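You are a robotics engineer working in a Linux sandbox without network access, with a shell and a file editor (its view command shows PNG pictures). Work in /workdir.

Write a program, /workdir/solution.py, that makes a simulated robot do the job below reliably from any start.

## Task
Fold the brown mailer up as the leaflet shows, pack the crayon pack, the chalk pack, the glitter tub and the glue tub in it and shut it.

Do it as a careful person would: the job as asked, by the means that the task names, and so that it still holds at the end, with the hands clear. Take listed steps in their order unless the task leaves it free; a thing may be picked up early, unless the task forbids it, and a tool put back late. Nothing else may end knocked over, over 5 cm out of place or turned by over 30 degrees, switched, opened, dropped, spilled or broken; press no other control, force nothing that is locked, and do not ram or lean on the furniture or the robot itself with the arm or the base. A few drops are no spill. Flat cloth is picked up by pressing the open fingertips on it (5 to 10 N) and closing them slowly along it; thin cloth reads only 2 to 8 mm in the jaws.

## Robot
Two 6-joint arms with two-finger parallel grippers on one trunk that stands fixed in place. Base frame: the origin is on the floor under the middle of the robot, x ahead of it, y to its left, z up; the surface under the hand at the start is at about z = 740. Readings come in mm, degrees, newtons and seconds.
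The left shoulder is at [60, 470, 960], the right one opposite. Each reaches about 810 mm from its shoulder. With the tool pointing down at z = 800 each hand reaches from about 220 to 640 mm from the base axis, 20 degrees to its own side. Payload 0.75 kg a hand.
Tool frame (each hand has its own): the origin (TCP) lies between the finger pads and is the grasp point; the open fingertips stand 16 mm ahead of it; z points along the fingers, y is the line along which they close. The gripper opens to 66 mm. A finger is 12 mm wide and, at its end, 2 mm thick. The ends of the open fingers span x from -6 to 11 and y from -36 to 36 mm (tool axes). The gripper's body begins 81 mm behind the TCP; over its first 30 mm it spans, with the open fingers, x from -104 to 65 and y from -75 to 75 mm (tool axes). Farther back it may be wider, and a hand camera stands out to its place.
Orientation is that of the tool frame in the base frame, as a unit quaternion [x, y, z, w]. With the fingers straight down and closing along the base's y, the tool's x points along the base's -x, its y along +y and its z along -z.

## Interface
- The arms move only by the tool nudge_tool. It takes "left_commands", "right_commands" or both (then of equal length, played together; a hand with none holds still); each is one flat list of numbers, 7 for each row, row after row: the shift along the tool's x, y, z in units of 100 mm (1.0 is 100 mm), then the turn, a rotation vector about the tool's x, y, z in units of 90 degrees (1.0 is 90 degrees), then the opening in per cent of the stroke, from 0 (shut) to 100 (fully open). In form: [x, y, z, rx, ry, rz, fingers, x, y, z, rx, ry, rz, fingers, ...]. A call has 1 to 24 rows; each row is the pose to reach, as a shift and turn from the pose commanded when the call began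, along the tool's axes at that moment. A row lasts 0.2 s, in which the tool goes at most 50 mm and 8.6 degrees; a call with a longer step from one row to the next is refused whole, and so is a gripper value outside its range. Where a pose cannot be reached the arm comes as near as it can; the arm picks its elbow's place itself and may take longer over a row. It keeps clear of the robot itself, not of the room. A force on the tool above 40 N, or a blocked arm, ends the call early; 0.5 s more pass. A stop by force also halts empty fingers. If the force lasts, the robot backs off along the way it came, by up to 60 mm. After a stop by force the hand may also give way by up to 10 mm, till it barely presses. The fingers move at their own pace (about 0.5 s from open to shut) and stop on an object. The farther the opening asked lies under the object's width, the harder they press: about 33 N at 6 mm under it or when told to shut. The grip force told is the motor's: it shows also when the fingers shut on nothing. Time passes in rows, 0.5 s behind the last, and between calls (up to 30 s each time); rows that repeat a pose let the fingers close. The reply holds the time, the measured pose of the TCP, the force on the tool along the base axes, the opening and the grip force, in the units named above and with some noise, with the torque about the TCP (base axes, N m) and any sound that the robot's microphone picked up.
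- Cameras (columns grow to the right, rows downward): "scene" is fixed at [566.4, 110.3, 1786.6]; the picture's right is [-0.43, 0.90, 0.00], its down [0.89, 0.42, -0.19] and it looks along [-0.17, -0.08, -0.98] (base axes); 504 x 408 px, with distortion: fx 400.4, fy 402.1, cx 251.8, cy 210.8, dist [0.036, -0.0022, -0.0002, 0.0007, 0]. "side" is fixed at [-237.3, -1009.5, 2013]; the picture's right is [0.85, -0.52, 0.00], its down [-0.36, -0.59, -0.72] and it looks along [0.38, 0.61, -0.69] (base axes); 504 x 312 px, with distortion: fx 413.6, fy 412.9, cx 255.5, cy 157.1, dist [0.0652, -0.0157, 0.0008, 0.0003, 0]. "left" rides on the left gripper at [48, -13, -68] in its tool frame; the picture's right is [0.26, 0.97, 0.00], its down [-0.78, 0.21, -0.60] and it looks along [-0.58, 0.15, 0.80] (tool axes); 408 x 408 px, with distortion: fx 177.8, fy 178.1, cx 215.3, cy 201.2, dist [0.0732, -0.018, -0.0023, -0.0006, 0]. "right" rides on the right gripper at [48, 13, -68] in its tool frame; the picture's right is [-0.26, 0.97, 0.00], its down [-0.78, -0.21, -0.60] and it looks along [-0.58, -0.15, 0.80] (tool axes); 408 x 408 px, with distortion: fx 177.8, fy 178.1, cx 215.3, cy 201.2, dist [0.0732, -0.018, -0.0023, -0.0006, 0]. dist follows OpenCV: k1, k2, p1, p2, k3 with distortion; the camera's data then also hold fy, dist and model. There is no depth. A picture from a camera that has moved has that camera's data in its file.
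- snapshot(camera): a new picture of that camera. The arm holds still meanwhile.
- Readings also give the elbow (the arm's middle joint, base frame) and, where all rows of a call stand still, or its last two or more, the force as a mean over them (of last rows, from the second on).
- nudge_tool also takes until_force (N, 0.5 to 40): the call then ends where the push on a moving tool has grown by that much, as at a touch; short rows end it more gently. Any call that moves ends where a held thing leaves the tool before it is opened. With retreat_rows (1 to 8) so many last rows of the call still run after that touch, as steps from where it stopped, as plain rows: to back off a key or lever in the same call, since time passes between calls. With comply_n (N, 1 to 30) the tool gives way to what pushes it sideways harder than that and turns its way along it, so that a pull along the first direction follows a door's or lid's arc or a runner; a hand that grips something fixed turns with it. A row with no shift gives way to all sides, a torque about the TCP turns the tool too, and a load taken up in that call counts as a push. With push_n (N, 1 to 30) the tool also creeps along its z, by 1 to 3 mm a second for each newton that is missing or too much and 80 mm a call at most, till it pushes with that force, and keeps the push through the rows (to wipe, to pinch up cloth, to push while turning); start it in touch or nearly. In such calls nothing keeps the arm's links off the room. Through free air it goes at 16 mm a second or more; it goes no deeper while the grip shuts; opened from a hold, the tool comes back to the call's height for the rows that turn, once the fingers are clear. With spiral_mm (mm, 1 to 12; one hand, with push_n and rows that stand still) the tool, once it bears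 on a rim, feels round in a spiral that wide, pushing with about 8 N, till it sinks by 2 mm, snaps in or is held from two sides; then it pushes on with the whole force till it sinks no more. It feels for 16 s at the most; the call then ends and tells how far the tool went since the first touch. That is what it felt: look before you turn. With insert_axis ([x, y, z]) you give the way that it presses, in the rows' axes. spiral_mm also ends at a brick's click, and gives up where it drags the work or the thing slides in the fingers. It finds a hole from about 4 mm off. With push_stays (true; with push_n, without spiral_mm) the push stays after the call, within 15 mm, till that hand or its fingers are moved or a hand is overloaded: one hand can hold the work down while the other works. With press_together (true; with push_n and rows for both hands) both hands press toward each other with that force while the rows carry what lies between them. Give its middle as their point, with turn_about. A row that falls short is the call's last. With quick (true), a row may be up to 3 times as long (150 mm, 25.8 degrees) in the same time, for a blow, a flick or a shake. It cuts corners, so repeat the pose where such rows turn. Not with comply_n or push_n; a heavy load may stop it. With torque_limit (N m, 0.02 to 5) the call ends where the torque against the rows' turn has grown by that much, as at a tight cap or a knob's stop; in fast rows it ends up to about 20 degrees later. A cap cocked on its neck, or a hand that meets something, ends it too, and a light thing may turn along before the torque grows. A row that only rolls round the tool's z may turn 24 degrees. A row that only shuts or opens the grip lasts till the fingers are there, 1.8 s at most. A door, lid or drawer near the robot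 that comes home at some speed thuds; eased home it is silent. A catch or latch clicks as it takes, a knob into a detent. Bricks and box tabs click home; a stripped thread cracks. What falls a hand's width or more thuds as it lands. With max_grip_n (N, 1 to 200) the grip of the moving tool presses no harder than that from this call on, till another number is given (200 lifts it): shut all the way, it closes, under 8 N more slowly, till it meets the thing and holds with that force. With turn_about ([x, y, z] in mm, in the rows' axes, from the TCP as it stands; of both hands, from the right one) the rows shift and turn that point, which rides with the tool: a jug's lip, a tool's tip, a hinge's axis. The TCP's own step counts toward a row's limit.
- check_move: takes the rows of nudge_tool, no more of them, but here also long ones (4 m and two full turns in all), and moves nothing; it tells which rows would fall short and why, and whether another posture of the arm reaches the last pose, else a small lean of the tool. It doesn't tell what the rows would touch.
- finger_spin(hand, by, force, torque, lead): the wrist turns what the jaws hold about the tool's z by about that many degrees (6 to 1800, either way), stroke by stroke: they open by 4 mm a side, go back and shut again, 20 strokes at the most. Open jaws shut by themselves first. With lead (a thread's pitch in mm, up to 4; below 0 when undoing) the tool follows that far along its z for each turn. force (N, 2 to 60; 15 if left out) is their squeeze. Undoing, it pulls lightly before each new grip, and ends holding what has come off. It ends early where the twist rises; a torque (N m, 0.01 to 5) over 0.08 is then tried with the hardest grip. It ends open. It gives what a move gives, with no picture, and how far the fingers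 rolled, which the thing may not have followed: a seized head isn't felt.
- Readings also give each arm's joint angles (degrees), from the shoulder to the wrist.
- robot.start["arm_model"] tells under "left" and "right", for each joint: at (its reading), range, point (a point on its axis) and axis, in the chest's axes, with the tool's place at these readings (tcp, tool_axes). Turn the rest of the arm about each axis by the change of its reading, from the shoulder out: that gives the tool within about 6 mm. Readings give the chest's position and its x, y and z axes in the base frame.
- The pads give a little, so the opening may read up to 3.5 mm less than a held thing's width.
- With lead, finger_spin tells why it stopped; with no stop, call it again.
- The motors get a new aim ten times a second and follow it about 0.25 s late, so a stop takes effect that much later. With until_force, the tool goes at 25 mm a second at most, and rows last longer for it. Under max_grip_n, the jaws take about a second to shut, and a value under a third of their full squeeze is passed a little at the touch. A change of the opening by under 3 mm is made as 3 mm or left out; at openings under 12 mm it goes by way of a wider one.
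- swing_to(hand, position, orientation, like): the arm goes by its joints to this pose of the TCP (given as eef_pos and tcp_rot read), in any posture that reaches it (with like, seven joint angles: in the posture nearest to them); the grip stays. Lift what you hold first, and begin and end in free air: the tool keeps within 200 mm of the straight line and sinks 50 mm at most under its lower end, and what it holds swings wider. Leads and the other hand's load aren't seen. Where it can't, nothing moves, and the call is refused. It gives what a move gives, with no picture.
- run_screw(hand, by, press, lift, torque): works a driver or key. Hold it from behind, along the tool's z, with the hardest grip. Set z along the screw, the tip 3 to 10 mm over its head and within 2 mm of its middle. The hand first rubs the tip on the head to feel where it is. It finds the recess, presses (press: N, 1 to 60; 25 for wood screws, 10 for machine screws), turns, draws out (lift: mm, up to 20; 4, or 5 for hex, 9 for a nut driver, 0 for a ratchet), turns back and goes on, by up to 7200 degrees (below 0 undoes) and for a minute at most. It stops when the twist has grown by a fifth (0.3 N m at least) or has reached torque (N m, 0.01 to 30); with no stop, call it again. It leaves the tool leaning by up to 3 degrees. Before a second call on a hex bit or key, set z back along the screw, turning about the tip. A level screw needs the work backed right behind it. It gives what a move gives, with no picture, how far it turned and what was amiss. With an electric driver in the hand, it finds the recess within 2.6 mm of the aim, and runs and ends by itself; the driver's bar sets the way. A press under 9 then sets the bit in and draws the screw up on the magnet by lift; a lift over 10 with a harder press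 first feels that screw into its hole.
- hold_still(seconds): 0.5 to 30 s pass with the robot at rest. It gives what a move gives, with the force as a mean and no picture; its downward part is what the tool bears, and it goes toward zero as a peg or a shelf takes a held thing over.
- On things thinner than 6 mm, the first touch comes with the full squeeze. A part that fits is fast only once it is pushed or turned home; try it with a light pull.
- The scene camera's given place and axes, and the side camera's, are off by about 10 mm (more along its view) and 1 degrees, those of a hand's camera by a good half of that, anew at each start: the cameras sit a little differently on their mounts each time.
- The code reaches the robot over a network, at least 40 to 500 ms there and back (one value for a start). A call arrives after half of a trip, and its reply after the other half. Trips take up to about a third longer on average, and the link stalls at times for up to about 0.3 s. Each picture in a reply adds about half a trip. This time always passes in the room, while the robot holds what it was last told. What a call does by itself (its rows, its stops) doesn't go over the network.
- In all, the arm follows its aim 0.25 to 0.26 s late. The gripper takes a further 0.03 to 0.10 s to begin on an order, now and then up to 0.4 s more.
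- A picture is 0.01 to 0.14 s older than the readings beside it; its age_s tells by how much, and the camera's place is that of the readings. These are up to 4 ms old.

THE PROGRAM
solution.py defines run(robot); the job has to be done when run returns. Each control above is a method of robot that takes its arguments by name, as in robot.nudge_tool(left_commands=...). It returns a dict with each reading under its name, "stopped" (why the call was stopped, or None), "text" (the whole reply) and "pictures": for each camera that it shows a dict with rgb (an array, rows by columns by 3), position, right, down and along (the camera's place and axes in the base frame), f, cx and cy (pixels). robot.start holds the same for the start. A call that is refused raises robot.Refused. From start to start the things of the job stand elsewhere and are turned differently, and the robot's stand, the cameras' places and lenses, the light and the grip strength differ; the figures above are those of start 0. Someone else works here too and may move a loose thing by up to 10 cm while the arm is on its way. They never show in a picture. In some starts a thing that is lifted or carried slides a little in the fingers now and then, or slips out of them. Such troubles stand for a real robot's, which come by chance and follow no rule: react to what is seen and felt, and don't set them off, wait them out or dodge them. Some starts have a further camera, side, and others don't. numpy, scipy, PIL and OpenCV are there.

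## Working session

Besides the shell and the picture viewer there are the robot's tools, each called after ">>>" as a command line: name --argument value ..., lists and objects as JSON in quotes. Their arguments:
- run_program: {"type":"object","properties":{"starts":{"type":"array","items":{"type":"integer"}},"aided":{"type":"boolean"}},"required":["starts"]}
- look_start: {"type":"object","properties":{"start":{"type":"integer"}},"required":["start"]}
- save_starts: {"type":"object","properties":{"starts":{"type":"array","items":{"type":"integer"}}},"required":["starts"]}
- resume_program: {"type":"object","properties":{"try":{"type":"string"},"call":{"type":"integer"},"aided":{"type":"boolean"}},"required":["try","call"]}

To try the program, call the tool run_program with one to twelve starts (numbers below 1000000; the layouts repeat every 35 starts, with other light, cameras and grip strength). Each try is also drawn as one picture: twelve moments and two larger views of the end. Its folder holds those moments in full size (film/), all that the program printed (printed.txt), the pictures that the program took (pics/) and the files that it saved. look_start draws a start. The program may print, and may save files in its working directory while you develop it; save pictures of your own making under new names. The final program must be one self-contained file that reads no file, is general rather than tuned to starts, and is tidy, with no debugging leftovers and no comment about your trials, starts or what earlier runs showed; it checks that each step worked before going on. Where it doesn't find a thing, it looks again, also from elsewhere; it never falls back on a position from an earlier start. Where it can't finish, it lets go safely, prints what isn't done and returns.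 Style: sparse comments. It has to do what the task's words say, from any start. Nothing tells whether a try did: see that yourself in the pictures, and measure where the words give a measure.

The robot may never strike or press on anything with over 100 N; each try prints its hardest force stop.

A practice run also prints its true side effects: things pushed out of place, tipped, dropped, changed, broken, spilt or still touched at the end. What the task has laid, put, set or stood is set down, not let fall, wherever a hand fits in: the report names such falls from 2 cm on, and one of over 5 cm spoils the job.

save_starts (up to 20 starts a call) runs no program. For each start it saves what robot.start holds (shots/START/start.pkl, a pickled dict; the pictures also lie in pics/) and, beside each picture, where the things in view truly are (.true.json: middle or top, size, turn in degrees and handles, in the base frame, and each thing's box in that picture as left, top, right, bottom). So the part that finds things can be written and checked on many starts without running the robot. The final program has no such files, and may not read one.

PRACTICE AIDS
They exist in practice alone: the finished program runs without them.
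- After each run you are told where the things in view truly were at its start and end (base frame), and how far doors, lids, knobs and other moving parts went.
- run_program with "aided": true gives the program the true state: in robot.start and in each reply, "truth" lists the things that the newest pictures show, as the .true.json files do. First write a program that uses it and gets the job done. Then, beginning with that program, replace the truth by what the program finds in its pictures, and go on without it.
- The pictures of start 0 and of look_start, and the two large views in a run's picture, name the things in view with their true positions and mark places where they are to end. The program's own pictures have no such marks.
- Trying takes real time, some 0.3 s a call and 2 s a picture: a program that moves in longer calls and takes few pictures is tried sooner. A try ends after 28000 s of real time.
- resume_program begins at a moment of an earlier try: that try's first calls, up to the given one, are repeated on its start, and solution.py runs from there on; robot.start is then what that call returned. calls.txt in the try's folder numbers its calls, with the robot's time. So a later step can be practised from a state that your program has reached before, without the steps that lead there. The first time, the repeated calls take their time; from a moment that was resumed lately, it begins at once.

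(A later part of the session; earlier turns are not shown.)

```bash
cd /workdir && cat src/task.py src/goods.py src/pack.py src/main.py
```

```text
# ---------------------------------------------------------------- looking and travelling

CLEAR = 1010.0


class Job(Rig):
    def __init__(self, robot):
        super().__init__(robot)
        self.box = self.tray = self.held = None
        self.scene_mount, self.white = np.zeros(6), {}
        self.goods, self.doubts, self.latched = {}, {}, set()

    def view(self, arm=None):
        camera = arm.name if arm else "scene"
        view = View(self.robot.snapshot(camera=camera)["pictures"][camera], arm, self.white.get(camera))
        view.pose = view.placed(arm.mount, arm.cal) if arm else view.placed(self.scene_mount)
        return view

    def see(self, arm=None):
        """Find the mailer anew, and the angles of the creases that are in doubt. Returns the nearest view."""
        views = [self.view(each) for each in ([arm, None] if arm else [None])]
        for view in views:
            for points in [thing.corners(1.25) for thing in self.goods.values()] + self.box.label(view.pose[0]):
                view.leave_out(points)
        start = self.box.moved(dz=TABLE - self.box.z)
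        loose = {name: (max(start.angles[name] - 35, -60 * (name == "lid")), start.angles[name] + 35)
                 for name in ("front", "back", "lid", ("outer", 1), ("outer", -1)) if start.angles[name] not in (0, 90)} | self.doubts
        fit = lambda m, hinges: match_edges(views, match_shape(views, m, hinges), hinges)
        agreement = lambda m: np.mean([view.agreement(m) for view in views])
        box = fit(start, self.doubts)
        if agreement(box) < 0.965:
            box = max(box, fit(start, loose), key=lambda m: agreement(m) + 0.015 * (m is box))
        if agreement(box) < 0.92:
            box = max(box, fit(search_place(views[-1], start), self.doubts), key=agreement)
        need(agreement(box) > 0.75, "the mailer does not look as it should")
        self.box, self.doubts = box, {} if arm else self.doubts
        return views[0]

    def expect(self, angles):
        self.box = self.box.bent(angles)

    def check(self, name, expected, low, high):
        """Look whether a crease has stayed near the angle that it should spring back to."""
        self.expect({name: expected})
        self.doubts = {name: (low, high)}
        self.see(self.left)
        need(abs(self.box.angles[name] - expected) < 0.55 * abs(expected), "the card sprang back")

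    def park(self, arm, height=0):
        self.travel(arm, (np.array([250, -600.0 * arm.sign, CLEAR]), DOWN), height, OPEN)

    def aside(self, arm):
        self.go(arm, (np.array([370, self.box.y - 300 * arm.sign, TABLE + 200]), rot(UP, 25 * arm.sign) @ DOWN))

    def go(self, arm, pose):
        """Travel by the shortest way that keeps well clear of the mailer; the hand may back off along itself at each end."""
        opening, pose = (*pose, arm.opening)[2], pose[:2]
        best = np.inf, None
        for height, out, into in product((0, TABLE + 110, TABLE + 190, CLEAR), (0, 70), (0, 70)):
            start = backed(arm.aim, out)
            way = [start][:out] + arm.route(backed(pose, into), height, start=start) + [pose][:into]
            rows = subdivide((*arm.aim, opening, NO_LOAD), [(*each[:2], opening) for each in way], 42, 8)
            if len(rows) < best[0] and arm.room(rows) >= 0:
                gaps = self.box.gaps(hand_points([arm.aim] + rows, max(opening, arm.opening))).reshape(len(rows) + 1, -1).min(1)
                cost = len(rows) + (np.maximum(24 - gaps, 0) ** 2).sum() / 8
                if cost < best[0] and gaps.min() > min(5, gaps[0] - 2, gaps[-1] - 2):
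                    best = cost, way
        if not best[1]:
            raise Failed(f"the {arm.name} hand finds no free way")
        self.move(arm, [(*each[:2], opening, NO_LOAD) for each in best[1]], hold=2, free=True)
        self.anchor(arm)

    def merit(self, arm, parts, shape={}):
        """How well a way keeps off the joints' limits and the table, and in its first two parts the hand's body off the mailer."""
        rows = lambda parts: subdivide((*parts[0][0][:2], 0, NO_LOAD), sum(parts, []), 30, 7)
        room = arm.room(rows(parts))
        body = np.vstack([p + BODY @ axes.T for p, axes, *_ in rows(parts[:2])])
        camera = min((p + BODY[BODY[:, 0] < -60] @ axes.T)[:, 2].min() for p, axes, *_ in rows(parts))
        return room - 100 if room < 0 else min(15, room, self.box.bent(shape).distance(body) - 6, camera - TABLE - 6)

    def begin(self, arm, way, *choices, shape={}):
        """Take the choices with the most room (the last one small), go to the way's start, look, and lay it out anew."""
        before = self.box
        options = list(product(*choices))
        if len(options) > 1:
            options = [max(options, key=lambda o: self.merit(arm, way(before, *o), shape) - abs(o[-1]) / 10)]
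        self.go(arm, way(before, *options[0])[0][0])
        self.see(arm)
        need(self.box.apart(before) < 14, "the mailer has moved")
        return way(self.box, *options[0])

    def kept_clear(self, m):
        """The mailer, moved off the robot's stand and the tray if it would touch them."""
        points = np.vstack(m.rings())
        dx, low = max(0, 126 - points[:, 0].min()), points[points[:, 2] < TABLE + 25]
        return m.moved(dx, next((dy for dy in range(0, 200, 3) if self.tray.distance(low + [dx, dy, 0]) > 7), 0))

    def places_to(self, x, y, yaw, start=None):
        b = start or self.box
        n = int(max(abs(yaw - b.yaw) / 8, np.hypot(x - b.x, y - b.y) / 30)) + 2
        return [self.kept_clear(b.moved((x - b.x) * t, (y - b.y) * t, (yaw - b.yaw) * t)) for t in np.arange(1, n + 1) / n]

    def survey_poses(self, arm, blank):
        """Hand poses of many orientations, each where its camera shows the most of the blank."""
        start = View(self.robot.start["pictures"][arm.name])
        p, axes = Arm(arm.name, self.robot.start).reading
        eye, look = axes.T @ (start.given[0] - p), axes.T @ start.given[1]
        edges = blank(0, 0) + SAMPLES[:, 1:3] @ blank.axes.T[:2]
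        poses = []
        for twist, outward, sideways, height in ((0, 5, 0, 170), (-55, 30, 20, 110), (-105, 15, -10, 120),
                                                 (0, 40, -15, 90), (55, 10, -25, 110), (105, 30, 10, 120)):
            best = 0, None
            for x, y in product(range(290, 521, 38), np.arange(-300, 201, 50) + blank.y):
                p = np.array([x, y, TABLE + height])
                axes = rot(UP, heading(p - arm.shoulder)) @ spin([sideways, -outward, 0]) @ rot(UP, twist) @ DOWN
                if arm.solve(p, axes, 8) is None or (p - 120 * axes[:, 2])[0] < 250:
                    continue
                pose = p + axes @ eye, axes @ look
                seen = start.holds(start.project(edges, pose), 40) & ((edges - pose[0]) @ pose[1][:, 2] > 0)
                best = max(best, (seen @ (1 / np.linalg.norm(edges - pose[0], axis=1)), (p, axes)), key=lambda b: b[0])
            poses += [best[1]] * bool(best[0])
        return poses

    def survey(self):
        """Find the flat mailer and the tray, and measure the arms' and cameras' errors on the mailer."""
        self.box = None
        for arm in self.arms:
            self.anchor(arm)
            self.park(arm, CLEAR)
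        scene = self.view()
        blank, score = match_blank(scene, np.arange(-270, 90, 4), (350, 150), 400)
        need(score > 0.5, "the flat mailer is not to be seen")
        views = {arm: [] for arm in self.arms}
        for arm in self.arms:
            for pose in self.survey_poses(arm, blank):
                self.travel(arm, pose, TABLE + 120)
                views[arm].append(self.view(arm))
            self.park(arm)
        self.scene_mount, blank = calibrate(self.arms, scene, [v for pair in zip(*views.values()) for v in pair], blank)
        self.white = {arm.name: tuple(np.median([view.white for view in views[arm]], 0)) for arm in self.arms}
        self.white["scene"] = scene.white
        for arm in self.arms:
            arm.aim = arm.pose
        self.box, self.tray = blank, find_tray(self.view())
        self.see()
        need(self.box.apart(blank) < 5, "the mailer has moved")


# ---------------------------------------------------------------- the tray and the goods

def oblong(width, length):
    return np.array(mirrored([(width / 2, -length / 2), (width / 2, length / 2)]))


class Thing:
    """An upright prism; yaw is the heading of its outline's first axis and z the height of its foot."""

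    def __init__(self, outline, height, x, y, yaw, z=TABLE):
        self.outline, self.height, self.x, self.y, self.yaw, self.z = outline, height, x, y, yaw, z
        self.axes, self.foot = rot(UP, yaw), np.array([x, y, z], float)
        self.width, self.round = np.ptp(outline[:, 0]), len(outline) > 4

    def at(self, x, y, z, yaw):
        return Thing(self.outline, self.height, x, y, yaw, z)

    def corners(self, grown=1.0):
        ring = self.foot + grown * self.outline @ self.axes.T[:2]
        return np.vstack([ring, ring + self.height * UP])

    def distance(self, points):
        local, (corner, _, normal, _) = (np.atleast_2d(points) - self.foot) @ self.axes, panel_sides(self.outline)
        beside = (local[:, :2] @ normal.T - dot(corner, normal)).max(1)
        return np.maximum(beside, local[:, 2] - self.height).min()


def find_tray(view):
    cool = np.clip((view.white[0] - view.warmth - 0.11) / 0.06, -1, 1) * (view.light > 0.3 * view.white[1])
    match = lambda *where: match_flat(view, cool.astype(np.float32), [oblong(180, 220)], TABLE + 12, *where)
    (x, y, yaw), _ = match(range(0, 180, 6), (420, -150), 400)
    place, score = match(np.arange(-4, 5) + yaw, (x, y), 12, 2.0)
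    need(score > 0.25, "the tray is not to be seen")
    return Thing(oblong(180, 220), 13, *place)


PACK = Thing(oblong(44, 82), 18, 0, 0, 0)
TUB = Thing(np.array([(19 * cos(a), 19 * sin(a)) for a in range(0, 360, 15)]), 25, 0, 0, 0)
GOODS = {"crayon pack": PACK, "chalk pack": PACK, "glitter tub": TUB, "glue tub": TUB}


def colour_map(view, name, on_card):
    """1 where a view has this thing's colour, -1 where it has another and 0 where it shows the robot's black."""
    warmth, green, lit = view.warmth - view.white[0], view.green, view.light > 0.3 * view.white[1]
    if name == "crayon pack":
        likeness = np.minimum((warmth - 0.7) / 0.2, (green - 0.24) / 0.08)
    elif name == "chalk pack":
        likeness = np.minimum((-warmth - 0.24) / 0.12, (green - 0.14) / 0.06)
    elif name == "glitter tub":
        likeness = (-green - 0.28) / 0.12
    else:
        around = cv2.medianBlur(np.uint8(np.where(lit | (warmth > 0.25), view.light, view.white[1])), 151 if view.arm else 41)
        around = 0.45 * view.white[1] if on_card else around
        likeness = np.minimum((view.light / (around + 1.0) - 1.07) / 0.04, (0.13 - np.hypot(warmth, green)) / 0.04)
    return np.float32(np.clip(likeness, -1, 1) * (lit | (np.abs(warmth) > 0.3)))


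def find_good(view, name, near, reach, on_card=False):
    """The thing as a view shows it within reach of where it is expected, or None."""
    image, (x, y, yaw) = colour_map(view, name, on_card), (near.x, near.y, near.yaw)
    for turns, reach, scale, band in ((range(-90, 90, 10), reach, 2.0, 3), (range(-7, 8), 6, 1.0, 5)):
        (x, y, yaw), score = match_flat(view, image, [near.outline], near.z + near.height, yaw + np.array([0] if near.round else turns),
                                        np.array([x, y]), reach, scale, band, near.height, 0.1)
    found = near.at(x, y, near.z, yaw)
    rim = np.vstack([found.corners(size)[len(near.outline):] for size in (0.6, 0.7, 0.8)])
    return found if score > (0.52 if near.round else 0.28) and (sample(image, view.project(rim)) > 0).mean() > 0.3 else None


def shows_lettering(view, thing):
    """Under the hand's shadow the white tub is no brighter than the table, but its dark print still shows."""
    top = view.from_above(view.light, thing.foot[:2] - 12, (25, 25), 1.0, thing.z + thing.height)
    return np.percentile(top, 3) < 0.9 * np.median(top)


# ---------------------------------------------------------------- packing

# Where each thing comes down in the mailer and where it is let go, as (u, v). The chalk pack nudges the crayon pack aside.
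SLOTS = {"crayon pack": ((-44, 4), (-44, 4)), "chalk pack": ((14, 4), (-5, 4)),
         "glitter tub": ((47, 26), (47, 26)), "glue tub": ((47, -16), (47, -16))}
GRIP_DEPTH = 12
UPRIGHT, LEANING = (0, 10, -10, 20, -20), (30, -30, 38, -38)


def in_mailer(job, thing):
    return np.all(np.abs(job.box.local(thing.foot)[:2]) < (90, 58))


def standing(job, thing, x, y, yaw):
    """The thing on what lies under a place: the mailer's floor, the tray or the table."""
    there = thing.at(x, y, TABLE, yaw)
    return thing.at(x, y, job.box.z + 3 if in_mailer(job, there) else TABLE + 4 * (job.tray.distance(there.foot) < 0), yaw)


def in_slot(job, name, which, turn=0):
    return GOODS[name].at(*job.box(*SLOTS[name][which], 3), job.box.yaw + turn)


def grasp(thing, tilt, lift=0, width=None):
    """The hand across a thing's width, leaning along its length."""
    across, length = thing.axes[:, 0], thing.axes[:, 1]
    point = thing.foot + (thing.height - GRIP_DEPTH + lift) * UP
    return (*put(fingertip(), point, tool_axes(length * sin(tilt) - UP * cos(tilt), across)), width)


def finger_gap(job, thing):
    """The free width beside a thing where the fingers come down."""
    sides = (thing.foot + oblong(thing.width, 16) @ thing.axes.T[:2]) * [1, 1, 0]
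    others = [other.distance(sides) for other in job.goods.values() if other.distance(thing.foot * [1, 1, 0]) > 0]
    return min(others + [abs(job.tray.distance(side)) for side in sides])


def carrying_way(job, arm, start, end, tilt):
    """The roomiest way, low over the table, higher near the mailer and round the front of its lid, with its merit."""
    box, turn, best = job.box, end.yaw - start.yaw, (-np.inf, None)
    (u0, v0, _), (u1, v1, _) = box.local(start.foot), box.local(end.foot)
    lid = np.array([point for point in np.vstack(box.rings()) if point[2] > TABLE + 72])
    for bends in ([], [(np.clip(u0, -170, 170), -35), (u1, -35)], [(u0, -35), (u1, -35)]):
        line = np.array([box(u, v) for u, v in ((u0, v0), *bends, (u1, v1))])
        run = np.r_[0, np.cumsum(np.linalg.norm(np.diff(line, axis=0), axis=1))]
        places = [start.at(*(np.interp(t * run[-1], run, line[:, i]) for i in (0, 1)), TABLE + 38, start.yaw + turn * t)
                  for t in np.linspace(0, 1, int(max(run[-1] / 22, abs(turn) / 7)) + 3)]
        near = lambda each: in_mailer(job, each) or box.distance(each.corners()) < 60
        places = [each.at(each.x, each.y, TABLE + 78, each.yaw) if near(each) else each for each in places]
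        way = [grasp(each, tilt) for each in places]
        gap = min(box.distance(hand_points(way[1:-1], start.width)), *(each.distance(lid) for each in places[1:-1]))
        merit = min(arm.room(way), gap / 2, 8)
        if merit > best[0] + 0.5:
            best = merit, way
    return best


def grasp_merit(job, arm, thing, tilt):
    poses = [grasp(thing, tilt, lift) for lift in (0, 40, 78)]
    farther = poses[0][0] + 10 * unit(thing.foot - arm.shoulder), poses[0][1]
    room = min(arm.room([farther] + poses), 12)
    if room > 0 and job.box.distance(thing.corners()) < 160:
        body = np.vstack([p + BODY @ axes.T for p, axes, _ in poses])
        room = min(room, job.box.distance(body) - 1, 3 * job.box.distance(hand_points(poses[:1], thing.width + 6)) + 14)
    return room


def grasps(job, arm, thing, tilt, every=180):
    """A thing's turns that the hand can take it in, with their merits."""
    turned = [thing.at(*thing.foot, thing.yaw + turn) for turn in range(0, 360, every if thing.round else 180)]
    return [(merit, each) for each in turned for merit in [grasp_merit(job, arm, each, tilt)] if merit > 2]


def plan_transfer(job, arm, thing, place, tilts=UPRIGHT):
    """The best (start, goal, tilt) for taking a thing to a place, or None."""
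    options = []
    for tilt in tilts:
        for (a, start), (b, goal) in product(grasps(job, arm, thing, tilt, 30), grasps(job, arm, place, tilt)):
            turn = wrap(goal.yaw - start.yaw)
            merit = min(a, b) + min(finger_gap(job, start), 18) / 2 - abs(tilt) / 10 - abs(turn) / 90
            options.append((merit, start, goal.at(*goal.foot, start.yaw + turn), tilt))
    options.sort(key=lambda option: -option[0])
    return next((option[1:] for option in options if carrying_way(job, arm, *option[1:])[0] > 3), None)


def plan_packing(job, name, thing):
    return plan_transfer(job, job.left, thing, in_slot(job, name, 0))


def free_places(job, name, thing):
    """Where else a thing can be put down on the table or the tray, those between the arms first."""
    far = lambda place: max(np.linalg.norm(np.subtract(place[:2], arm.shoulder[:2])) for arm in job.arms)
    places = list(product(range(270, 471, 20), range(-100, 441, 20), (90, 0, 135, 45)))
    places += [(*(job.tray.foot + job.tray.axes @ [a, b, 0])[:2], job.tray.yaw) for a in (-40, 40) for b in (-44, 44)]
    for place in sorted(places, key=lambda place: far(place) + 40 * (place[0] < 280)):
        there = standing(job, thing, *place)
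        corners = there.corners()
        rim = [job.tray.distance(corner * [1, 1, 0]) for corner in corners]
        others = [other.distance(corners) for key, other in job.goods.items() if key != name]
        if (min(rim) > 22 or max(rim) < -22) and min(others, default=99) > 25 and corners[:, 0].min() > 243:
            if thing.distance(there.foot) > 0 and not in_mailer(job, there) and job.box.distance(corners) > 32:
                yield there


def plan_relay(job, name, thing):
    """A hand, and its transfer of the thing to a place that serves the left hand better."""
    takes = lambda arm, tilts, there: any(grasps(job, arm, there, tilt, 30) for tilt in tilts)
    packable, nearer = partial(plan_packing, job, name), partial(takes, job.left, LEANING)
    for arm, tilts, serves in ((job.right, UPRIGHT + LEANING, packable), (job.left, LEANING, packable), (job.right, UPRIGHT, nearer)):
        for there in free_places(job, name, thing) if takes(arm, tilts, thing) else ():
            plan = plan_transfer(job, arm, thing, there, tilts)
            if plan and serves(there):
                return arm, plan
    raise Failed(f"the {name} cannot be brought into the left hand's reach")


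def seek(job, name):
    """Look for the goods from above; for the wanted one farther off and with the hands' cameras if need be."""
    job.aside(job.left)
    job.park(job.right)
    view, keys = job.see(), list(GOODS)
    job.tray = find_tray(view)
    job.goods.update({key: in_slot(job, key, 1) for key in keys[:keys.index(name)]})
    for key in keys[keys.index(name):]:
        known, kind = job.goods.pop(key, None), GOODS[key]
        for near, reach in ((known, 30), (known or kind.at(*job.tray.foot, 0), 150), (kind.at(400, 0, TABLE, 0), 450)):
            found = near and find_good(view, key, near, reach)
            if found:
                job.goods[key] = standing(job, found, found.x, found.y, found.yaw)
                break
    for arm, (x, y), reach in ((job.left, job.box(0, 0)[:2], 85), (job.right, (400, -250), 260), (job.right, (340, -30), 260)):
        if name not in job.goods:
            job.go(arm, (np.array([x, y, TABLE + 200]), rot(UP, 45 * arm.sign) @ DOWN, OPEN))
            found = find_good(job.view(arm), name, GOODS[name].at(x, y, TABLE + 2, 0), reach, arm is job.left)
            if found:
                job.goods[name] = standing(job, found, found.x, found.y, found.yaw)
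            job.park(arm)
    need(name in job.goods, f"the {name} is not to be seen")


def pick(job, arm, name, thing, tilt):
    """Close in on a thing, look by look, and take it. Returns it as taken, or None."""
    inside = in_mailer(job, thing)
    width = min(OPEN, thing.width + (9 if inside else np.clip(2 * finger_gap(job, thing) - 16, 7, 28)))
    job.go(arm, grasp(thing, tilt, 75, width))
    for reach, lift in ((24, 24), (9, 0)):
        view = job.view(arm)
        shaded = name == "glue tub" and not lift and shows_lettering(view, thing)
        found = thing if shaded else find_good(view, name, thing, reach, inside)
        if not found or abs(wrap(found.yaw - thing.yaw)) > 20 or arm.room([grasp(found, tilt, each) for each in (0, 40)]) < 0:
            break
        thing = found
        if lift:
            job.arrive(arm, [grasp(thing, tilt, lift)], 1.5)
            continue
        job.move(arm, [grasp(thing, tilt, each) for each in (18, 0)], step=6, hold=2)
        if (arm.pose[0] - arm.aim[0])[2] < 7.5:
            job.grip(arm, thing.width - 8, rows=5, force=12)
            if abs(arm.width - thing.width + 1) < 4.5:
                return thing
    job.let_go(arm, 60, width)
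    return None


def transfer(job, arm, name, start, goal, tilt):
    """Take a thing to its goal. Returns whether it got there."""
    thing = pick(job, arm, name, start, tilt)
    if not thing:
        return False
    holds = lambda: arm.width > thing.width - 6
    (merit, way), end = carrying_way(job, arm, thing, goal, tilt), goal
    if merit < 0:
        job.let_go(arm, 60, thing.width + 6)
        return False
    try:
        job.move(arm, way[:1], step=15)
        if holds():
            job.move(arm, way[1:], step=28, turn=7, hold=2, free=True)
        if holds() and in_mailer(job, goal):
            turn, before = goal.yaw - job.box.yaw, job.box
            job.goods[name] = goal.at(*arm.tip() + (GRIP_DEPTH - goal.height) * UP, goal.yaw)
            job.see(arm)
            need(job.box.apart(before) < 25, "the mailer has moved")
            goal, end = in_slot(job, name, 0, turn), in_slot(job, name, 1, turn)
            job.arrive(arm, [grasp(goal, tilt, lift) for lift in (75, 30)], 1.5)
        arrived = holds()
        if arrived:
            job.move(arm, [grasp(each, tilt, lift) for each, lift in ((goal, 4), (end, 3), (end, -1.5))], step=7, hold=2)
    except Failed:
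        if holds():
            job.move(arm, way[::-1] + [grasp(thing, tilt, -1)], step=20, hold=2)
            job.goods[name] = thing
        raise
    p, axes = arm.aim
    job.move(arm, [(p, axes, thing.width + 6)] * 4 + [(p + 85 * UP, axes)], step=15, max_grip_n=200)
    job.goods[name] = end
    return arrived


def packed(job, name, thing):
    return thing and np.linalg.norm(thing.corners()[:, None] - in_slot(job, name, 1).corners(), axis=2).min(1).max() < 14


def pack(job, name):
    release(job)
    for _ in range(5):
        seek(job, name)
        thing = job.goods[name]
        plan = not packed(job, name, thing) and plan_packing(job, name, thing)
        if not plan and in_mailer(job, thing):
            return
        if not plan:
            arm, relay = plan_relay(job, name, thing)
            arrived = transfer(job, arm, name, *relay)
            job.park(job.right)
            plan = arrived and plan_packing(job, name, job.goods[name])
        if plan and transfer(job, job.left, name, *plan):
            if packed(job, name, find_good(job.view(job.left), name, job.goods[name], 20, True)):
                return
    seek(job, name)
    need(in_mailer(job, job.goods[name]), f"the {name} did not get into the mailer")


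# ---------------------------------------------------------------- the whole job

def held_at(station, hold, step, *arguments):
    """A step that needs the mailer at a station, held by the right hand."""
    def whole(job):
        bring(job, station)
        hold(job)
        step(job, *arguments)
    return whole


def pin_left(job):
    pin(job, -1)


STEPS = (
    ("finding the mailer", Job.survey),
    ("the front wall", fold_front),
    ("raising the tuck flap", lift_tuck),
    ("the back wall", fold_back),
    ("raising the right inner wall", held_at(RIGHT_OUT, pin_left, prise, ("inner", 1), 11, 42, -10)),
    ("the right front ear", held_at(RIGHT_OUT, pin_left, push_ear, ("front ear", 1))),
    ("the right back ear", held_at(RIGHT_OUT, pin_left, push_ear, ("back ear", 1))),
    ("the right outer wall", held_at(RIGHT_OUT, pin_left, raise_side, 1, 0)),
    ("rolling the right wall", held_at(RIGHT_OUT, prop, roll_side, 1, 6)),
    ("pressing home the right wall", held_at(RIGHT_OUT, prop, press_side, 1)),
    ("the right wing", held_at(RIGHT_OUT, prop, fold_wing, 1, 120, (45,))),
    ("leaning the lid back", held_at(LEFT_OUT, saddle, lean_lid)),
    ("the left front ear", held_at(LEFT_OUT, saddle, squeeze, ("front ear", -1), -105.5, (-32, -40), 27)),
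    ("the left back ear", held_at(LEFT_OUT, saddle, squeeze, ("back ear", -1), 106.5, (20, 26, 32), 27)),
    ("the left outer wall", held_at(LEFT_OUT, saddle, raise_side, -1, -22)),
    ("rolling the left wall", held_at(LEFT_OUT, saddle, roll_side, -1, 2)),
    ("pressing home the left wall", held_at(LEFT_OUT, saddle, press_side, -1)),
    ("the tuck flap", held_at(LEFT_OUT, saddle, swivel, "tuck", -64, (-70,), 40, 134)),
    ("the left wing", held_at(LEFT_OUT, saddle, fold_wing, -1, 112, (30, 34, 38, 45))),
    *((f"packing the {name}", partial(pack, name=name)) for name in GOODS),
    ("shutting the lid", shut),
)


def withdraw(job):
    """Ease both hands off whatever they touch and take them out of the way."""
    for arm in job.arms:
        for back in (70, 35, 0):
            try:
                if arm is job.right and job.held:
                    lift_off(job)
                else:
                    job.let_go(arm, back, min(OPEN, arm.width + 14))
                job.park(arm, CLEAR)
                job.anchor(arm)
                break
            except Failed:
                continue


def attempt(job, name, step):
    for again in range(4):
        try:
            if again and job.tray:
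                job.tray = find_tray(job.see())
            step(job)
            return True
        except (Failed, job.robot.Refused) as problem:
            print(f"{name}: {problem}")
            withdraw(job)
    return False


def run(robot):
    job = Job(robot)
    for index, (name, step) in enumerate(STEPS):
        if not attempt(job, name, step):
            print("Not done:", ", ".join(name for name, _ in STEPS[index:]))
            return
    withdraw(job)
```

```bash
cd /workdir && cat dry.py && cat mv.py && cat ck.py && cat src/dev.py
```

```text
# kinematic dry run: python3 dry.py [layouts]
import sys,pickle,json,glob,time,traceback,os
P="src/core.py src/see.py src/goods.py src/task.py src/prim.py src/pack.py src/main.py".split()
exec(''.join(open(p).read() for p in P if os.path.exists(p)))
np.set_printoptions(precision=0,suppress=True)
def layout(n):
    T={}
    for f in glob.glob(f'shots/{n}/pics/*.true.json'):
        for t in json.load(open(f))['things']: T[t['name']]=t
    return T
class Fake:
    Refused=KeyError
    def __init__(s,n):
        s.start=pickle.load(open('shots/%d/start.pkl'%n,'rb')); s.r={k:v for k,v in s.start.items() if k!='pictures'}; s.rows=0; s.calls=0
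        s.arm={k:Arm(k,s.start) for k in ('left','right')}; s.pose={k:a.reading for k,a in s.arm.items()}; s.r.update(stopped=None,text='click'); s.trace=[]
    def nudge_tool(s,**kw):
        s.calls+=1
        for k in ('left','right'):
            if k+'_commands' in kw:
                rows=np.reshape(kw[k+'_commands'],(-1,7)); s.rows+=len(rows)+2.5; p0,a0=s.pose[k]
                assert len(rows)<=24 and rows[:,6].max()<=100.001 and rows[:,6].min()>=0
                for r in rows:
                    p,a=p0+a0@r[:3]*100,a0@spin(r[3:6]*90)
                s.pose[k]=p,a; q=s.arm[k].inverse(p,a)
                if q is None: q=s.arm[k].inverse(p+5*unit(s.arm[k].shoulder-p),a)
                s.r.update({k+'_eef_pos':p,k+'_tcp_rot':Rotation.from_matrix(a).as_quat(),k+'_joint angles':[*q[:2],0,*q[2:]],k+'_grip_width':(r[6]*.66+7 if round(r[6]*.66) in (30,36) else max(r[6]*.66,2)) if abs(r[6]*.66-20)>.01 else 38,k+'_wrist_force':[0,0,12]})
        return s.r
    def swing_to(s,**kw): return s.r
TRACE=[]
_cmd=Arm.commands
def cmd(a,rows):
    TRACE.extend((a.name,*r[:3]) for r in rows); return _cmd(a,rows)
Arm.commands=cmd
need=lambda *a:None
Arm.learn_lag=lambda *a:None
LOOKS=[0]
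def see(job,arm=None): LOOKS[0]+=1+bool(arm)
Job.view=lambda job,arm=None:None
REAL={}
def find_good(view,name,near,reach,*a): return near if reach<25 else REAL[name]
_tr=transfer
shows_lettering=lambda *a:True
def transfer(job,arm,name,start,goal,tilt):
    INFO.append('%s%s(%.0f %.0f %.0f t%d)'%(name[:3],arm.name[0],goal.x,goal.y,wrap(goal.yaw),tilt) if not in_mailer(job,goal) else '%s t%d'%(name[:3],tilt)); r=_tr(job,arm,name,start,goal,tilt); REAL[name]=job.goods[name]; return r
INFO=[]
Job.see=see
_ft=find_tray
find_tray=lambda v: _ft(v) if v else JOB[0].tray
JOB=[0]
_merit=Job.merit; BEST=[]
def merit(job,*a):
    m=_merit(job,*a); BEST.append(m); return m
Job.merit=merit
_begin=Job.begin; LOW=[]
def begin(job,arm,way,*c,**k):
    BEST.clear(); out=_begin(job,arm,way,*c,**k); m=_merit(job,arm,out,k.get('shape',{}))
    if m<THR: LOW.append('%s:%.0f'%(sys._getframe(1+(sys._getframe(1).f_code.co_name=='bear_on')).f_code.co_name,m))
    return out
Job.begin=begin
THR=1; FIRST=1
def dry(n,verbose=False):
    T=layout(n); robot=Fake(n); job=Job(robot); LOOKS[0]=0; LOW.clear(); TRACE.clear(); job.T=T; JOB[0]=job
    for a in job.arms: a.lag[:]=0; job.park(a,CLEAR)
    m=T['brown mailer']; job.box=Mailer(*m['centre'][:2],m['yaw'])
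    t=T.get('goods tray')
    if t: job.tray=Thing(oblong(180,220),13,*t['centre'][:2],t['yaw'])
    else:
        it=[T[k] for k in T if 'pack' in k or 'tub' in k]; job.tray=find_tray(View(robot.start['pictures']['scene']))
    goods=[Thing(oblong(*t['size'][:2]),t['size'][2],*t['centre'][:2],t['yaw'],744) for k,t in T.items() if 'pack' in k or 'tub' in k]
    out=[]; INFO.clear(); REAL.update({k:GOODS[k].at(*T[k]['centre'][:2],744,T[k]['yaw']) for k in GOODS})
    if 'setup' in globals(): setup(job)
    for name,step in STEPS[FIRST:]:
        r0=robot.rows; k0=len(TRACE); t0=time.time()
        try: step(job)
        except Failed as e: out.append('FAIL %s: %s %s'%(name,e,[f.name for f in traceback.extract_tb(sys.exc_info()[2])][1:])); break
        tr=TRACE[k0:]
        if tr and not job.goods:
            pts=np.vstack([hand_points([(p,a)],w) for k,p,a,w in tr if p[2]<850] or [np.zeros((1,3))])
            g=min(t.distance(pts) for t in goods+[job.tray])
            if g<8: out.append('%s y%.0f: goods %.0f'%(name[-14:],job.box.y,g))
        if verbose: print('%-30s %4.0fs cpu %.1f'%(name,(robot.rows-r0)*.2,time.time()-t0),'box %.0f %.0f %.0f'%(job.box.x,job.box.y,job.box.yaw))
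    print(n,'t %.0f calls %d looks %d'%(robot.rows*.2,robot.calls,LOOKS[0]),LOW,out,*INFO)
    return job
if 'pack' in sys.argv:
    sys.argv.remove('pack'); FIRST=-5
    def setup(job):
        a=dict.fromkeys(NAMES,90.); a.update({'floor':0,'lid':-27,'tuck':70,('wing',1):95,('wing',-1):95}); job.box=job.kept_clear(Mailer(*LEFT_OUT,a))
if __name__=='__main__':
    ns=list(map(int,sys.argv[1:])) or range(35)
    for n in ns: dry(n,len(ns)==1)
# mv.py run lo hi [abs] : moves of a run
exec(open('ck.py').read())
np.set_printoptions(precision=1)
for m in pickle.load(open('runs/%s/moves.pkl'%sys.argv[1],'rb')):
    if int(sys.argv[2])<=m['n']<=int(sys.argv[3]):
        b=thaw(m['box']); p,a=m['pose']
        if b is None: continue
        if len(sys.argv)>4: b=Mailer(0,0,0)
        print(m['n'],m['who'][:10],m['arm'][0],'tip',b.local(p+a@fingertip()),'err',(p-m['aim'][0])@b.axes,'f',(m['f']@b.axes).round(),'ld',(m['load']@b.axes).round(),'w %.1f/%.0f sq %.0f'%(m['width'],m['opening'],m['squeeze']),*(['z',(a[:,2]*100).round(),'y',(a[:,1]*100).round()] if len(sys.argv)>4 else []))
import pickle,glob,sys
exec(''.join(open('src/%s.py'%p).read() for p in 'core see goods task prim pack main'.split()))
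np.set_printoptions(precision=0,suppress=True,linewidth=170)
def thaw(x):
    if isinstance(x, tuple) and len(x) == 2 and isinstance(x[0], str) and x[0][0] == '@':
        o = object.__new__(globals()[x[0][1:]]); vars(o).update(x[1]); return o
    if isinstance(x, dict): return {k: thaw(v) for k, v in x.items()}
    return x
def load(run,tag=None):
    sts=[pickle.load(open(f,'rb')) for f in sorted(glob.glob(f'runs/{run}/ck_*.pkl'))]
    st=[s for s in sts if tag in (None,s['tag'])][-1]
    job=object.__new__(Job); vars(job).update({k:thaw(v) for k,v in st['job'].items()}); job.arms=[]
    for d in st['arms']:
        a=object.__new__(Arm); vars(a).update(d); job.arms.append(a)
    job.left,job.right=job.arms; return job


# ================================================================ DEV
import pickle, glob, os, time, traceback, sys
np.set_printoptions(precision=1, suppress=True, linewidth=170)
SHORT = lambda k: ''.join(w[0] for w in k[13:].split())
FULL = {}
for _k in NAMES[1:]:
    _side, _n = ('', _k) if isinstance(_k, str) else ('right ' if _k[1] > 0 else 'left ', _k[0])
    FULL[_k] = 'brown mailer ' + _side + {'front': 'front wall', 'back': 'back wall', 'tuck': 'tuck flap', 'outer': 'outer wall', 'top': 'wall top', 'inner': 'inner wall', 'wing': 'lid wing'}.get(_n, _n)


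def note(*a):
    with open('log.txt', 'a') as f: print(*a, file=f)


def caller(skip=('see', 'begin', 'move', 'grip', 'arrive', 'go', 'logged_see', 'logged_move', 'caller', 'need', 'let_go', 'bear_on', 'check', 'logged_need')):
    f = sys._getframe(1)
    while f.f_code.co_name in skip: f = f.f_back
    return f.f_code.co_name


class Spy:
    def __init__(s, robot):
        s.robot, s.start, s.Refused, s.n, s.last = robot, robot.start, robot.Refused, 0, robot.start
        s.truth = {t['name']: t for t in robot.start.get('truth', [])}
        s.fresh = set(s.truth)

    def __getattr__(s, name):
        def call(**kw):
            r = getattr(s.robot, name)(**kw)
            s.n += 1
            if 'left_eef_pos' in r: s.last = r
            if name == 'snapshot':
                s.truth.update({t['name']: t for t in r.get('truth', [])}); s.fresh |= {t['name'] for t in r.get('truth', [])}
            else: s.fresh = set()
            if r.get('stopped'): note('  STOP', s.n, r['stopped'][:110])
            for line in r['text'].split('\n'):
                if not line.startswith(('clock', 'left_', 'right_', 'chest', 'left joints', 'right joints', 'taken', 'stopped in', 'stops so far', 'every row')):
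                    note('  TXT', s.n, line[:200])
            return r
        return call


def freeze(x):
    if isinstance(x, (Mailer, Thing)): return ('@' + type(x).__name__, dict(vars(x)))
    if isinstance(x, dict): return {k: freeze(v) for k, v in x.items()}
    return x


def thaw(x):
    if isinstance(x, tuple) and len(x) == 2 and isinstance(x[0], str) and x[0][0] == '@':
        o = object.__new__(globals()[x[0][1:]]); vars(o).update(x[1]); return o
    if isinstance(x, tuple) and len(x) and isinstance(x[0], str) and x[0] == 'Mailer': return Mailer(*x[1:])
    if isinstance(x, dict): return {k: thaw(v) for k, v in x.items()}
    return x


def ckpt(job, tag):
    spy = job.robot
    job.nudge(job.left, [(*job.left.sent, job.left.opening)])
    st = dict(job={k: freeze(v) for k, v in vars(job).items() if k not in ('robot', 'left', 'right', 'arms')},
              arms=[dict(vars(a)) for a in job.arms], n=spy.n, tag=tag, truth=spy.truth)
    pickle.dump(st, open('ck_%09.2f_%d.pkl' % (spy.last['clock'], sum(spy.last['left_eef_pos'])), 'wb'))
    note('CKPT', tag, '| call', spy.n, 't %.0f' % spy.last['clock'], 'real %.0f' % (time.time() - T0))


def restore(robot):
    spy = Spy(robot)
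    job = Job(spy)
    if robot.start['clock'] < 1: return job, None
    near = lambda f: abs(float(os.path.basename(f).split('_')[1]) - robot.start['clock'])
    sts = [pickle.load(open(f, 'rb')) for f in sorted(glob.glob('/workdir/runs/*/ck_*.pkl'))[::-1] if near(f) < 3]
    gap = lambda st: sum(np.abs(d['reading'][0] - a.reading[0]).sum() for d, a in zip(st['arms'], job.arms))
    st = min(sts, key=gap)
    note('resumed', st['tag'], 'gap %.1f' % gap(st))
    vars(job).update({k: thaw(v) for k, v in st['job'].items()})
    for a, d in zip(job.arms, st['arms']):
        vars(a).update(d); a.read(robot.start)
        if not a.load.any(): a.adrift = True
    spy.n = st['n']; spy.truth = {**st['truth'], **spy.truth}
    return job, st['tag']


def state(job, worked=()):
    spy, m = job.robot, job.box
    if 'brown mailer' not in spy.fresh: return '(%.0f %.0f %.0f) ' % (m.x, m.y, m.yaw) + ' '.join('%s=%.0f' % (SHORT(FULL[k]), m.angles[k]) for k in worked)
    t = spy.truth['brown mailer']
    s = '(%.0f %.0f %.0f%s) d %.0f %.0f %.1f z%.1f ' % (*t['centre'][:2], t['yaw'], ' t%d' % t['tilt'] if t['tilt'] else '', m.x - t['centre'][0], m.y - t['centre'][1], wrap(m.yaw - t['yaw']), m.z - TABLE)
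    last = vars(spy).setdefault('shown', {})
    for k, f in FULL.items():
        if f in spy.fresh:
            now = spy.truth[f]['now']; err = m.angles[k] - now
            if k in worked or abs(now - last.get(k, (0, 0))[0]) > 2.5 or abs(err - last.get(k, (0, 0))[1]) > 5:
                s += '%s=%.0f%s ' % (SHORT(f), now, '%+.0f' % err if abs(err) > 2.5 else ''); last[k] = now, err
    return s


def truth(job, *cams, tag=''):
    for c in cams or ('scene',): job.view(getattr(job, c, None))
    note(job.robot.n, 'T', tag, state(job))


def show(job, arm, tag='', side=0):
    p, axes = arm.pose
    note(job.robot.n, tag, arm.name[0], 'tip', job.box.local(arm.tip(side)), 'err', (p - arm.aim[0]) @ job.box.axes, 'f', arm.force @ job.box.axes, 'w', arm.width)


ORACLE = False
LOG, MOVES, T0 = [], [], time.time()
_view, _see, _move = Job.view, Job.see, Rig.move


def logged_view(job, arm=None):
    view = _view(job, arm); spy = job.robot
    LOG.append(dict(n=spy.n, cam=arm.name if arm else 'scene', picture=view.picture, pose=view.pose, box=freeze(job.box), white=view.white,
                    truth={k: spy.truth[k] for k in spy.fresh}, arms=[(a.pose, a.width) for a in job.arms]))
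    job.robot.__dict__.setdefault('views', []).append(view); del job.robot.views[:-2]
    return view


def logged_see(job, arm=None, again=False):
    worked, before, spy = dict(job.doubts), job.box, job.robot
    try: return _see(job, arm)
    finally:
        LOG[-1].update(worked=worked, fit=freeze(job.box), paired=bool(arm))
        note(spy.n, caller(), state(job, worked), '|', ' '.join('%.2f' % v.agreement(job.box) for v in spy.views[-1 - bool(arm):]))
        if ORACLE and 'brown mailer' in spy.fresh and not again:
            t = spy.truth['brown mailer']; true = Mailer(*t['centre'][:2], job.box.yaw + wrap(t['yaw'] - job.box.yaw), job.box.angles)
            wrong = {k: spy.truth[f]['now'] + 0.01 for k, f in FULL.items() if f in spy.fresh and abs(spy.truth[f]['now'] - job.box.angles[k]) > 14}
            if wrong or true.apart(job.box) > 16:
                note('ORACLE', {SHORT(FULL[k]): '%.0f/%.0f' % (job.box.angles[k], a) for k, a in wrong.items()}, '%.0f' % true.apart(job.box))
                job.box = (before if true.apart(before) < 14 else true).bent({**job.box.angles, **wrong})
                return logged_see(job, arm, True)


def logged_move(job, arm, way, *a, **kw):
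    try: _move(job, arm, way, *a, **kw)
    finally:
        MOVES.append(dict(n=job.robot.n, who=caller(), arm=arm.name, f=arm.force, aim=arm.aim, pose=arm.pose, load=arm.load, width=arm.width, opening=arm.opening, squeeze=arm.squeeze, box=freeze(job.box)))


_find = find_good
def find_good(view, name, near, reach, *a):
    t = _find(view, name, near, reach, *a); T = [e for e in LOG[-3:] if e['picture'] is view.picture][-1]['truth'].get(name)
    note(' ', 'find', name[:5], view.arm.name[0] if view.arm else 's', t and '(%.0f %.0f %.0f)' % (t.x, t.y, t.yaw),
         T and (t and 'd %.0f %.0f %.0f %.0f' % (*(t.foot + UP * t.height / 2 - T['centre']), 0 if t.round else wrap(t.yaw - T['yaw'], 180)) or T['centre']), T and T['tilt'] or '')
    return t


Job.view, Job.see, Rig.move = logged_view, logged_see, logged_move


def run(robot):
    job, tag = restore(robot)
    names = [n for n, _ in STEPS]
    try:
        if 'experiment' in globals(): experiment(job, tag)
        for name, step in STEPS[names.index(tag) + 1 if tag in names else 0:]:
            for again in range(TRIES):
                try:
                    if again and job.tray: job.tray = find_tray(job.see())
                    step(job); break
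                except (Failed, robot.Refused) as problem:
                    note('FAILED', job.robot.n, name, ':', problem, [f.name for f in traceback.extract_tb(sys.exc_info()[2])][1:])
                    if again + 1 < TRIES: withdraw(job)
                    if job.box: truth(job, 'left', 'scene')
            else:
                print('gave up:', name); break
            ckpt(job, name)
            if name == LAST: break
        else:
            withdraw(job); print('all done')
    except Exception:
        print(traceback.format_exc()[-900:]); note(traceback.format_exc())
    pickle.dump(LOG, open('log.pkl', 'wb')); pickle.dump(MOVES, open('moves.pkl', 'wb'))
```

```bash
cd /workdir && sed -n '/CKPT packing the crayon/,$p' runs/098_start54/log.txt | cut -c1-200 | head -70; ls runs/098_start54 runs/098_start54/film; python3 mv.py 098_start54 465 505 a
```

```text
CKPT packing the crayon pack | call 467 t 1053 real 1869
471 seek (390 201 -90) d 0 -3 0.2 z0.0  | 1.00
  find chalk s (405 -196 -58) d -2 -2 0 0 
  find glitt s (277 -185 0) d -2 -1 0 0 
  find glue  s (322 -252 0) d -2 -2 0 0 
  find chalk r (403 -196 122) d -4 -2 0 0 
  find chalk r (403 -196 121) d -4 -2 0 -1 
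  find chalk l (293 -4 90) d 1 -4 0 -1 
  find chalk l (293 -4 90) d 1 -4 0 -1 
  STOP 494 stopped in row 13 (left hand): the held thing left the tool; the commanded pose is now the measured one
502 seek (391 202 -89) d 0 -4 -0.6 z0.0  | 1.00
  find chalk s None [307.0, 66.0, 762.0] 90
  find chalk s (303 55 -139) d -4 -11 -10 0 90
  find glitt s (277 -185 0) d -2 -1 0 0 
  find glue  s (321 -252 0) d -3 -2 0 0 
  find chalk l (303 56 41) d -4 -10 -13 0 90
  find chalk l (306 56 40) d -1 -10 -13 -1 90
512 seek (392 210 -91) d 1 -3 -0.2 z0.0  | 1.00
  find chalk s (304 54 -139) d -3 -12 -13 0 90
  find glitt s (277 -185 0) d -2 -1 0 0 
  find glue  s (321 -252 0) d -3 -2 0 0 
  find chalk l (302 56 41) d -5 -10 -13 0 90
  find chalk l (306 56 40) d -1 -10 -13 -1 90
524 seek (392 210 -91) d 0 -3 -0.1 z0.0  | 1.00
  find chalk s (304 54 -139) d -3 -12 -13 0 90
  find glitt s (277 -185 0) d -2 -1 0 0 
  find glue  s (321 -252 0) d -3 -2 0 0 
  find chalk l (303 56 41) d -4 -10 -13 0 90
  find chalk l (306 56 40) d -1 -10 -13 -1 90
537 seek (392 210 -91) d 1 -3 -0.1 z0.0  | 1.00
  find chalk s (304 54 -139) d -3 -12 -13 0 90
  find glitt s (277 -185 0) d -2 -1 0 0 
  find glue  s (321 -252 0) d -3 -2 0 0 
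  find chalk l (303 56 40) d -4 -10 -13 -1 90
  find chalk l (306 56 40) d -1 -10 -13 -1 90
548 seek (392 210 -91) d 0 -3 -0.1 z0.0  | 1.00
  find chalk s (304 54 -139) d -3 -12 -13 0 90
  find glitt s (277 -185 0) d -2 -1 0 0 
  find glue  s (321 -252 0) d -3 -2 0 0 
FAILED 548 packing the chalk pack : the chalk pack did not get into the mailer ['pack', 'need']
554 T  (392 210 -91) d 0 -3 -0.1 z0.0 
555 run (392 210 -91) d 1 -3 -0.2 z0.0  | 1.00
558 seek (392 210 -91) d 0 -3 -0.2 z0.0  | 1.00
  find chalk s (304 54 -139) d -3 -12 -13 0 90
  find glitt s (277 -185 0) d -2 -1 0 0 
  find glue  s (321 -252 0) d -3 -2 0 0 
  find chalk l (303 56 41) d -4 -10 -13 0 90
  find chalk l (306 56 40) d -1 -10 -13 -1 90
568 seek (392 210 -91) d 1 -3 -0.1 z0.0  | 1.00
  find chalk s (304 54 -139) d -3 -12 -13 0 90
  find glitt s (277 -185 0) d -2 -1 0 0 
  find glue  s (321 -252 0) d -3 -2 0 0 
  find chalk l (304 55 41) d -3 -11 -13 0 90
  find chalk l (305 56 41) d -2 -10 -13 0 90
581 seek (392 210 -91) d 0 -3 -0.2 z0.0  | 1.00
  find chalk s (304 54 -139) d -3 -12 -13 0 90
  find glitt s (277 -185 0) d -2 -1 0 0 
  find glue  s (321 -252 0) d -3 -2 0 0 
  find chalk l (304 55 41) d -3 -11 -13 0 90
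  find chalk l (305 57 40) d -2 -9 -13 -1 90
591 seek (393 212 -91) d 0 -3 -0.4 z0.0  | 1.00
  find chalk s (304 54 -139) d -3 -12 -13 0 90
  find glitt s (277 -185 0) d -2 -1 0 0 
  find glue  s (321 -252 0) d -3 -2 0 0 
  find chalk l (303 56 40) d -4 -10 -13 -1 90
  find chalk l (306 56 40) d -1 -10 -13 -1 90
601 seek (393 212 -91) d 0 -3 -0.4 z0.0  | 1.00
  find chalk s (304 54 -139) d -3 -12 -13 0 90
  find glitt s (277 -185 0) d -2 -1 0 0 
  find glue  s (321 -252 0) d -3 -2 0 0 
runs/098_start54:
calls.txt
ck_000092.80_1865.pkl
ck_000221.80_1480.pkl
ck_000281.40_1678.pkl
ck_000369.80_1692.pkl
ck_000435.20_1696.pkl
ck_000449.40_1653.pkl
ck_000469.00_1598.pkl
ck_000510.70_1646.pkl
ck_000634.20_1590.pkl
ck_000654.70_1608.pkl
ck_000696.50_1625.pkl
ck_000763.90_1581.pkl
ck_000783.00_1537.pkl
ck_000799.90_1637.pkl
ck_000837.80_1589.pkl
ck_000873.40_1528.pkl
ck_000890.90_1515.pkl
ck_000919.50_1747.pkl
ck_000964.70_1727.pkl
ck_001053.40_1483.pkl
film
film.png
log.pkl
log.txt
moves.pkl
pics
printed.txt
solution.py

runs/098_start54/film:
00_0s.png
01_220s.png
02_551s.png
03_762s.png
04_982s.png
05_1219s.png
06_1312s.png
07_1395s.png
08_1498s.png
09_1536s.png
10_1668s.png
11_1669s.png
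465 transfer l tip [395.3 240.3  93.4] err [0.3 0.4 1.3] f [ 2.  0. -8.] ld [0. 0. 0.] w 50.4/50 sq 0 z [ 17.   0. -98.] y [   1. -100.    0.]
469 aside l tip [365.6 496.3 187.1] err [-0.5 -1.3  3.1] f [11.  1. -2.] ld [0. 0. 0.] w 50.4/50 sq 0 z [   0.   -0. -100.] y [42. 91. -0.]
470 travel r tip [ 243.2 -599.6  254.9] err [-2.6  0.4  0.9] f [-0.  2.  3.] ld [0. 0. 0.] w 66.0/66 sq 0 z [   1.   -0. -100.] y [ -0. 100.  -0.]
472 pick r tip [ 404.1 -197.6   75.5] err [-0.7 -1.4 -9.6] f [-9. -7.  1.] ld [0. 0. 0.] w 66.0/66 sq 0 z [  -1.   -1. -100.] y [-53.  85.  -0.]
474 pick r tip [ 403.  -197.8   32.7] err [ 0.  -1.8 -1.3] f [3. 1. 5.] ld [0. 0. 0.] w 66.0/66 sq 0 z [  -0.    0. -100.] y [-53.  85.   0.]
475 pick r tip [ 401.9 -197.9   32.4] err [-1.  -1.8 -1.6] f [-5. -6.  0.] ld [0. 0. 0.] w 66.0/66 sq 0 z [  -0.   -1. -100.] y [-53.  85.  -0.]
476 pick r tip [ 402.4 -195.2   33.8] err [-0.5  0.8 -0.2] f [-3. -3. -2.] ld [0. 0. 0.] w 66.0/66 sq 0 z [  -0.   -0. -100.] y [-53.  85.  -0.]
478 pick r tip [ 402.6 -194.4   11.2] err [-0.4  1.5  1.2] f [1. 1. 4.] ld [0. 0. 0.] w 66.0/66 sq 0 z [   0.    1. -100.] y [-52.  86.   0.]
479 pick r tip [ 401.5 -196.3    8.9] err [-1.5 -0.2 -1.1] f [-5. -3.  3.] ld [0. 0. 0.] w 43.4/36 sq 10 z [  -0.   -0. -100.] y [-51.  86.  -0.]
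480 transfer r tip [ 401.6 -195.9   43.2] err [-1.3  0.2 -0.8] f [ 1.  2. -8.] ld [0. 0. 0.] w 43.4/36 sq 10 z [  -0.   -0. -100.] y [-51.  86.  -0.]
481 transfer r tip [289.2   0.2  42. ] err [-0.7  0.2 -2. ] f [ -7. -14.   1.] ld [0. 0. 0.] w 43.4/36 sq 10 z [  -0.    0. -100.] y [  0. 100.   0.]
482 transfer r tip [290.1  -0.9   5.1] err [ 0.1 -0.8  0.6] f [-4. -6.  8.] ld [0. 0. 0.] w 43.4/36 sq 10 z [  -0.   -1. -100.] y [  0. 100.  -1.]
483 transfer r tip [290.8  -0.5  87.8] err [ 0.8 -0.4 -1.6] f [ 0. -2. -7.] ld [0. 0. 0.] w 50.4/50 sq 0 z [   0.   -1. -100.] y [  0. 100.  -1.]
485 travel r tip [ 246.6 -600.1  258.6] err [0.7 0.1 4.6] f [ 8. -4.  2.] ld [0. 0. 0.] w 66.0/66 sq 0 z [   1.   -1. -100.] y [ -0. 100.  -1.]
486 pick l tip [289.    0.7  73.7] err [-1.   0.5 -7.3] f [ 3. -3.  4.] ld [0. 0. 0.] w 66.0/66 sq 0 z [-18.   1. -98.] y [  0. 100.   1.]
488 pick l tip [291.   -3.8  31.6] err [-2.   0.2  1.6] f [-6. 12.  4.] ld [0. 0. 0.] w 66.0/66 sq 0 z [-17.  -0. -98.] y [  0. 100.  -0.]
489 pick l tip [294.1  -4.7  30.4] err [ 1.  -0.7  0.4] f [-6.  9.  3.] ld [0. 0. 0.] w 66.0/66 sq 0 z [-17.  -0. -99.] y [ -0. 100.  -0.]
491 pick l tip [295.   -3.6   7.2] err [1.9 0.5 1.3] f [ 0. -0.  4.] ld [0. 0. 0.] w 66.0/66 sq 0 z [-17.  -0. -99.] y [ -0. 100.  -0.]
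492 pick l tip [295.   -3.3   6.7] err [1.9 0.8 0.7] f [-1.  2.  4.] ld [0. 0. 0.] w 43.4/36 sq 10 z [-17.  -0. -99.] y [  0. 100.  -1.]
493 transfer l tip [293.3  -1.   39.1] err [ 0.4  2.8 -5. ] f [ 3. -2. -8.] ld [0. 0. 0.] w 43.4/36 sq 10 z [-18.   1. -98.] y [ -0. 100.   1.]
497 transfer l tip [395.  186.3  83.9] err [ 0.6  2.2 -0.1] f [ 9. -9. -4.] ld [0. 0. 0.] w 37.6/36 sq 0 z [ 17.   0. -98.] y [   1. -100.    0.]
498 transfer l tip [395.4 184.6 168.7] err [ 1.   0.6 -0.3] f [ 2. -0. -7.] ld [0. 0. 0.] w 50.4/50 sq 0 z [ 17.  -0. -99.] y [   0. -100.    0.]
500 aside l tip [368.5 499.5 187.2] err [ 2.3 -0.4  3.2] f [11.  0.  0.] ld [0. 0. 0.] w 50.4/50 sq 0 z [   1.   -0. -100.] y [43. 90.  0.]
501 travel r tip [ 243.1 -598.8  257.3] err [-2.8  1.3  3.4] f [ 1. -0.  3.] ld [0. 0. 0.] w 66.0/66 sq 0 z [   1.   -1. -100.] y [ -0. 100.  -1.]
503 pick l tip [301.3  54.7  78.6] err [-2.1 -0.3 -2.4] f [ 1. -2.  4.] ld [0. 0. 0.] w 66.0/66 sq 0 z [-11.  13. -98.] y [75. 66.  0.]
505 pick l tip [303.   56.6  29.2] err [-0.4  0.5 -0.8] f [ 1. -1.  5.] ld [0. 0. 0.] w 66.0/66 sq 0 z [-11.  13. -98.] y [75. 66.  0.]
```

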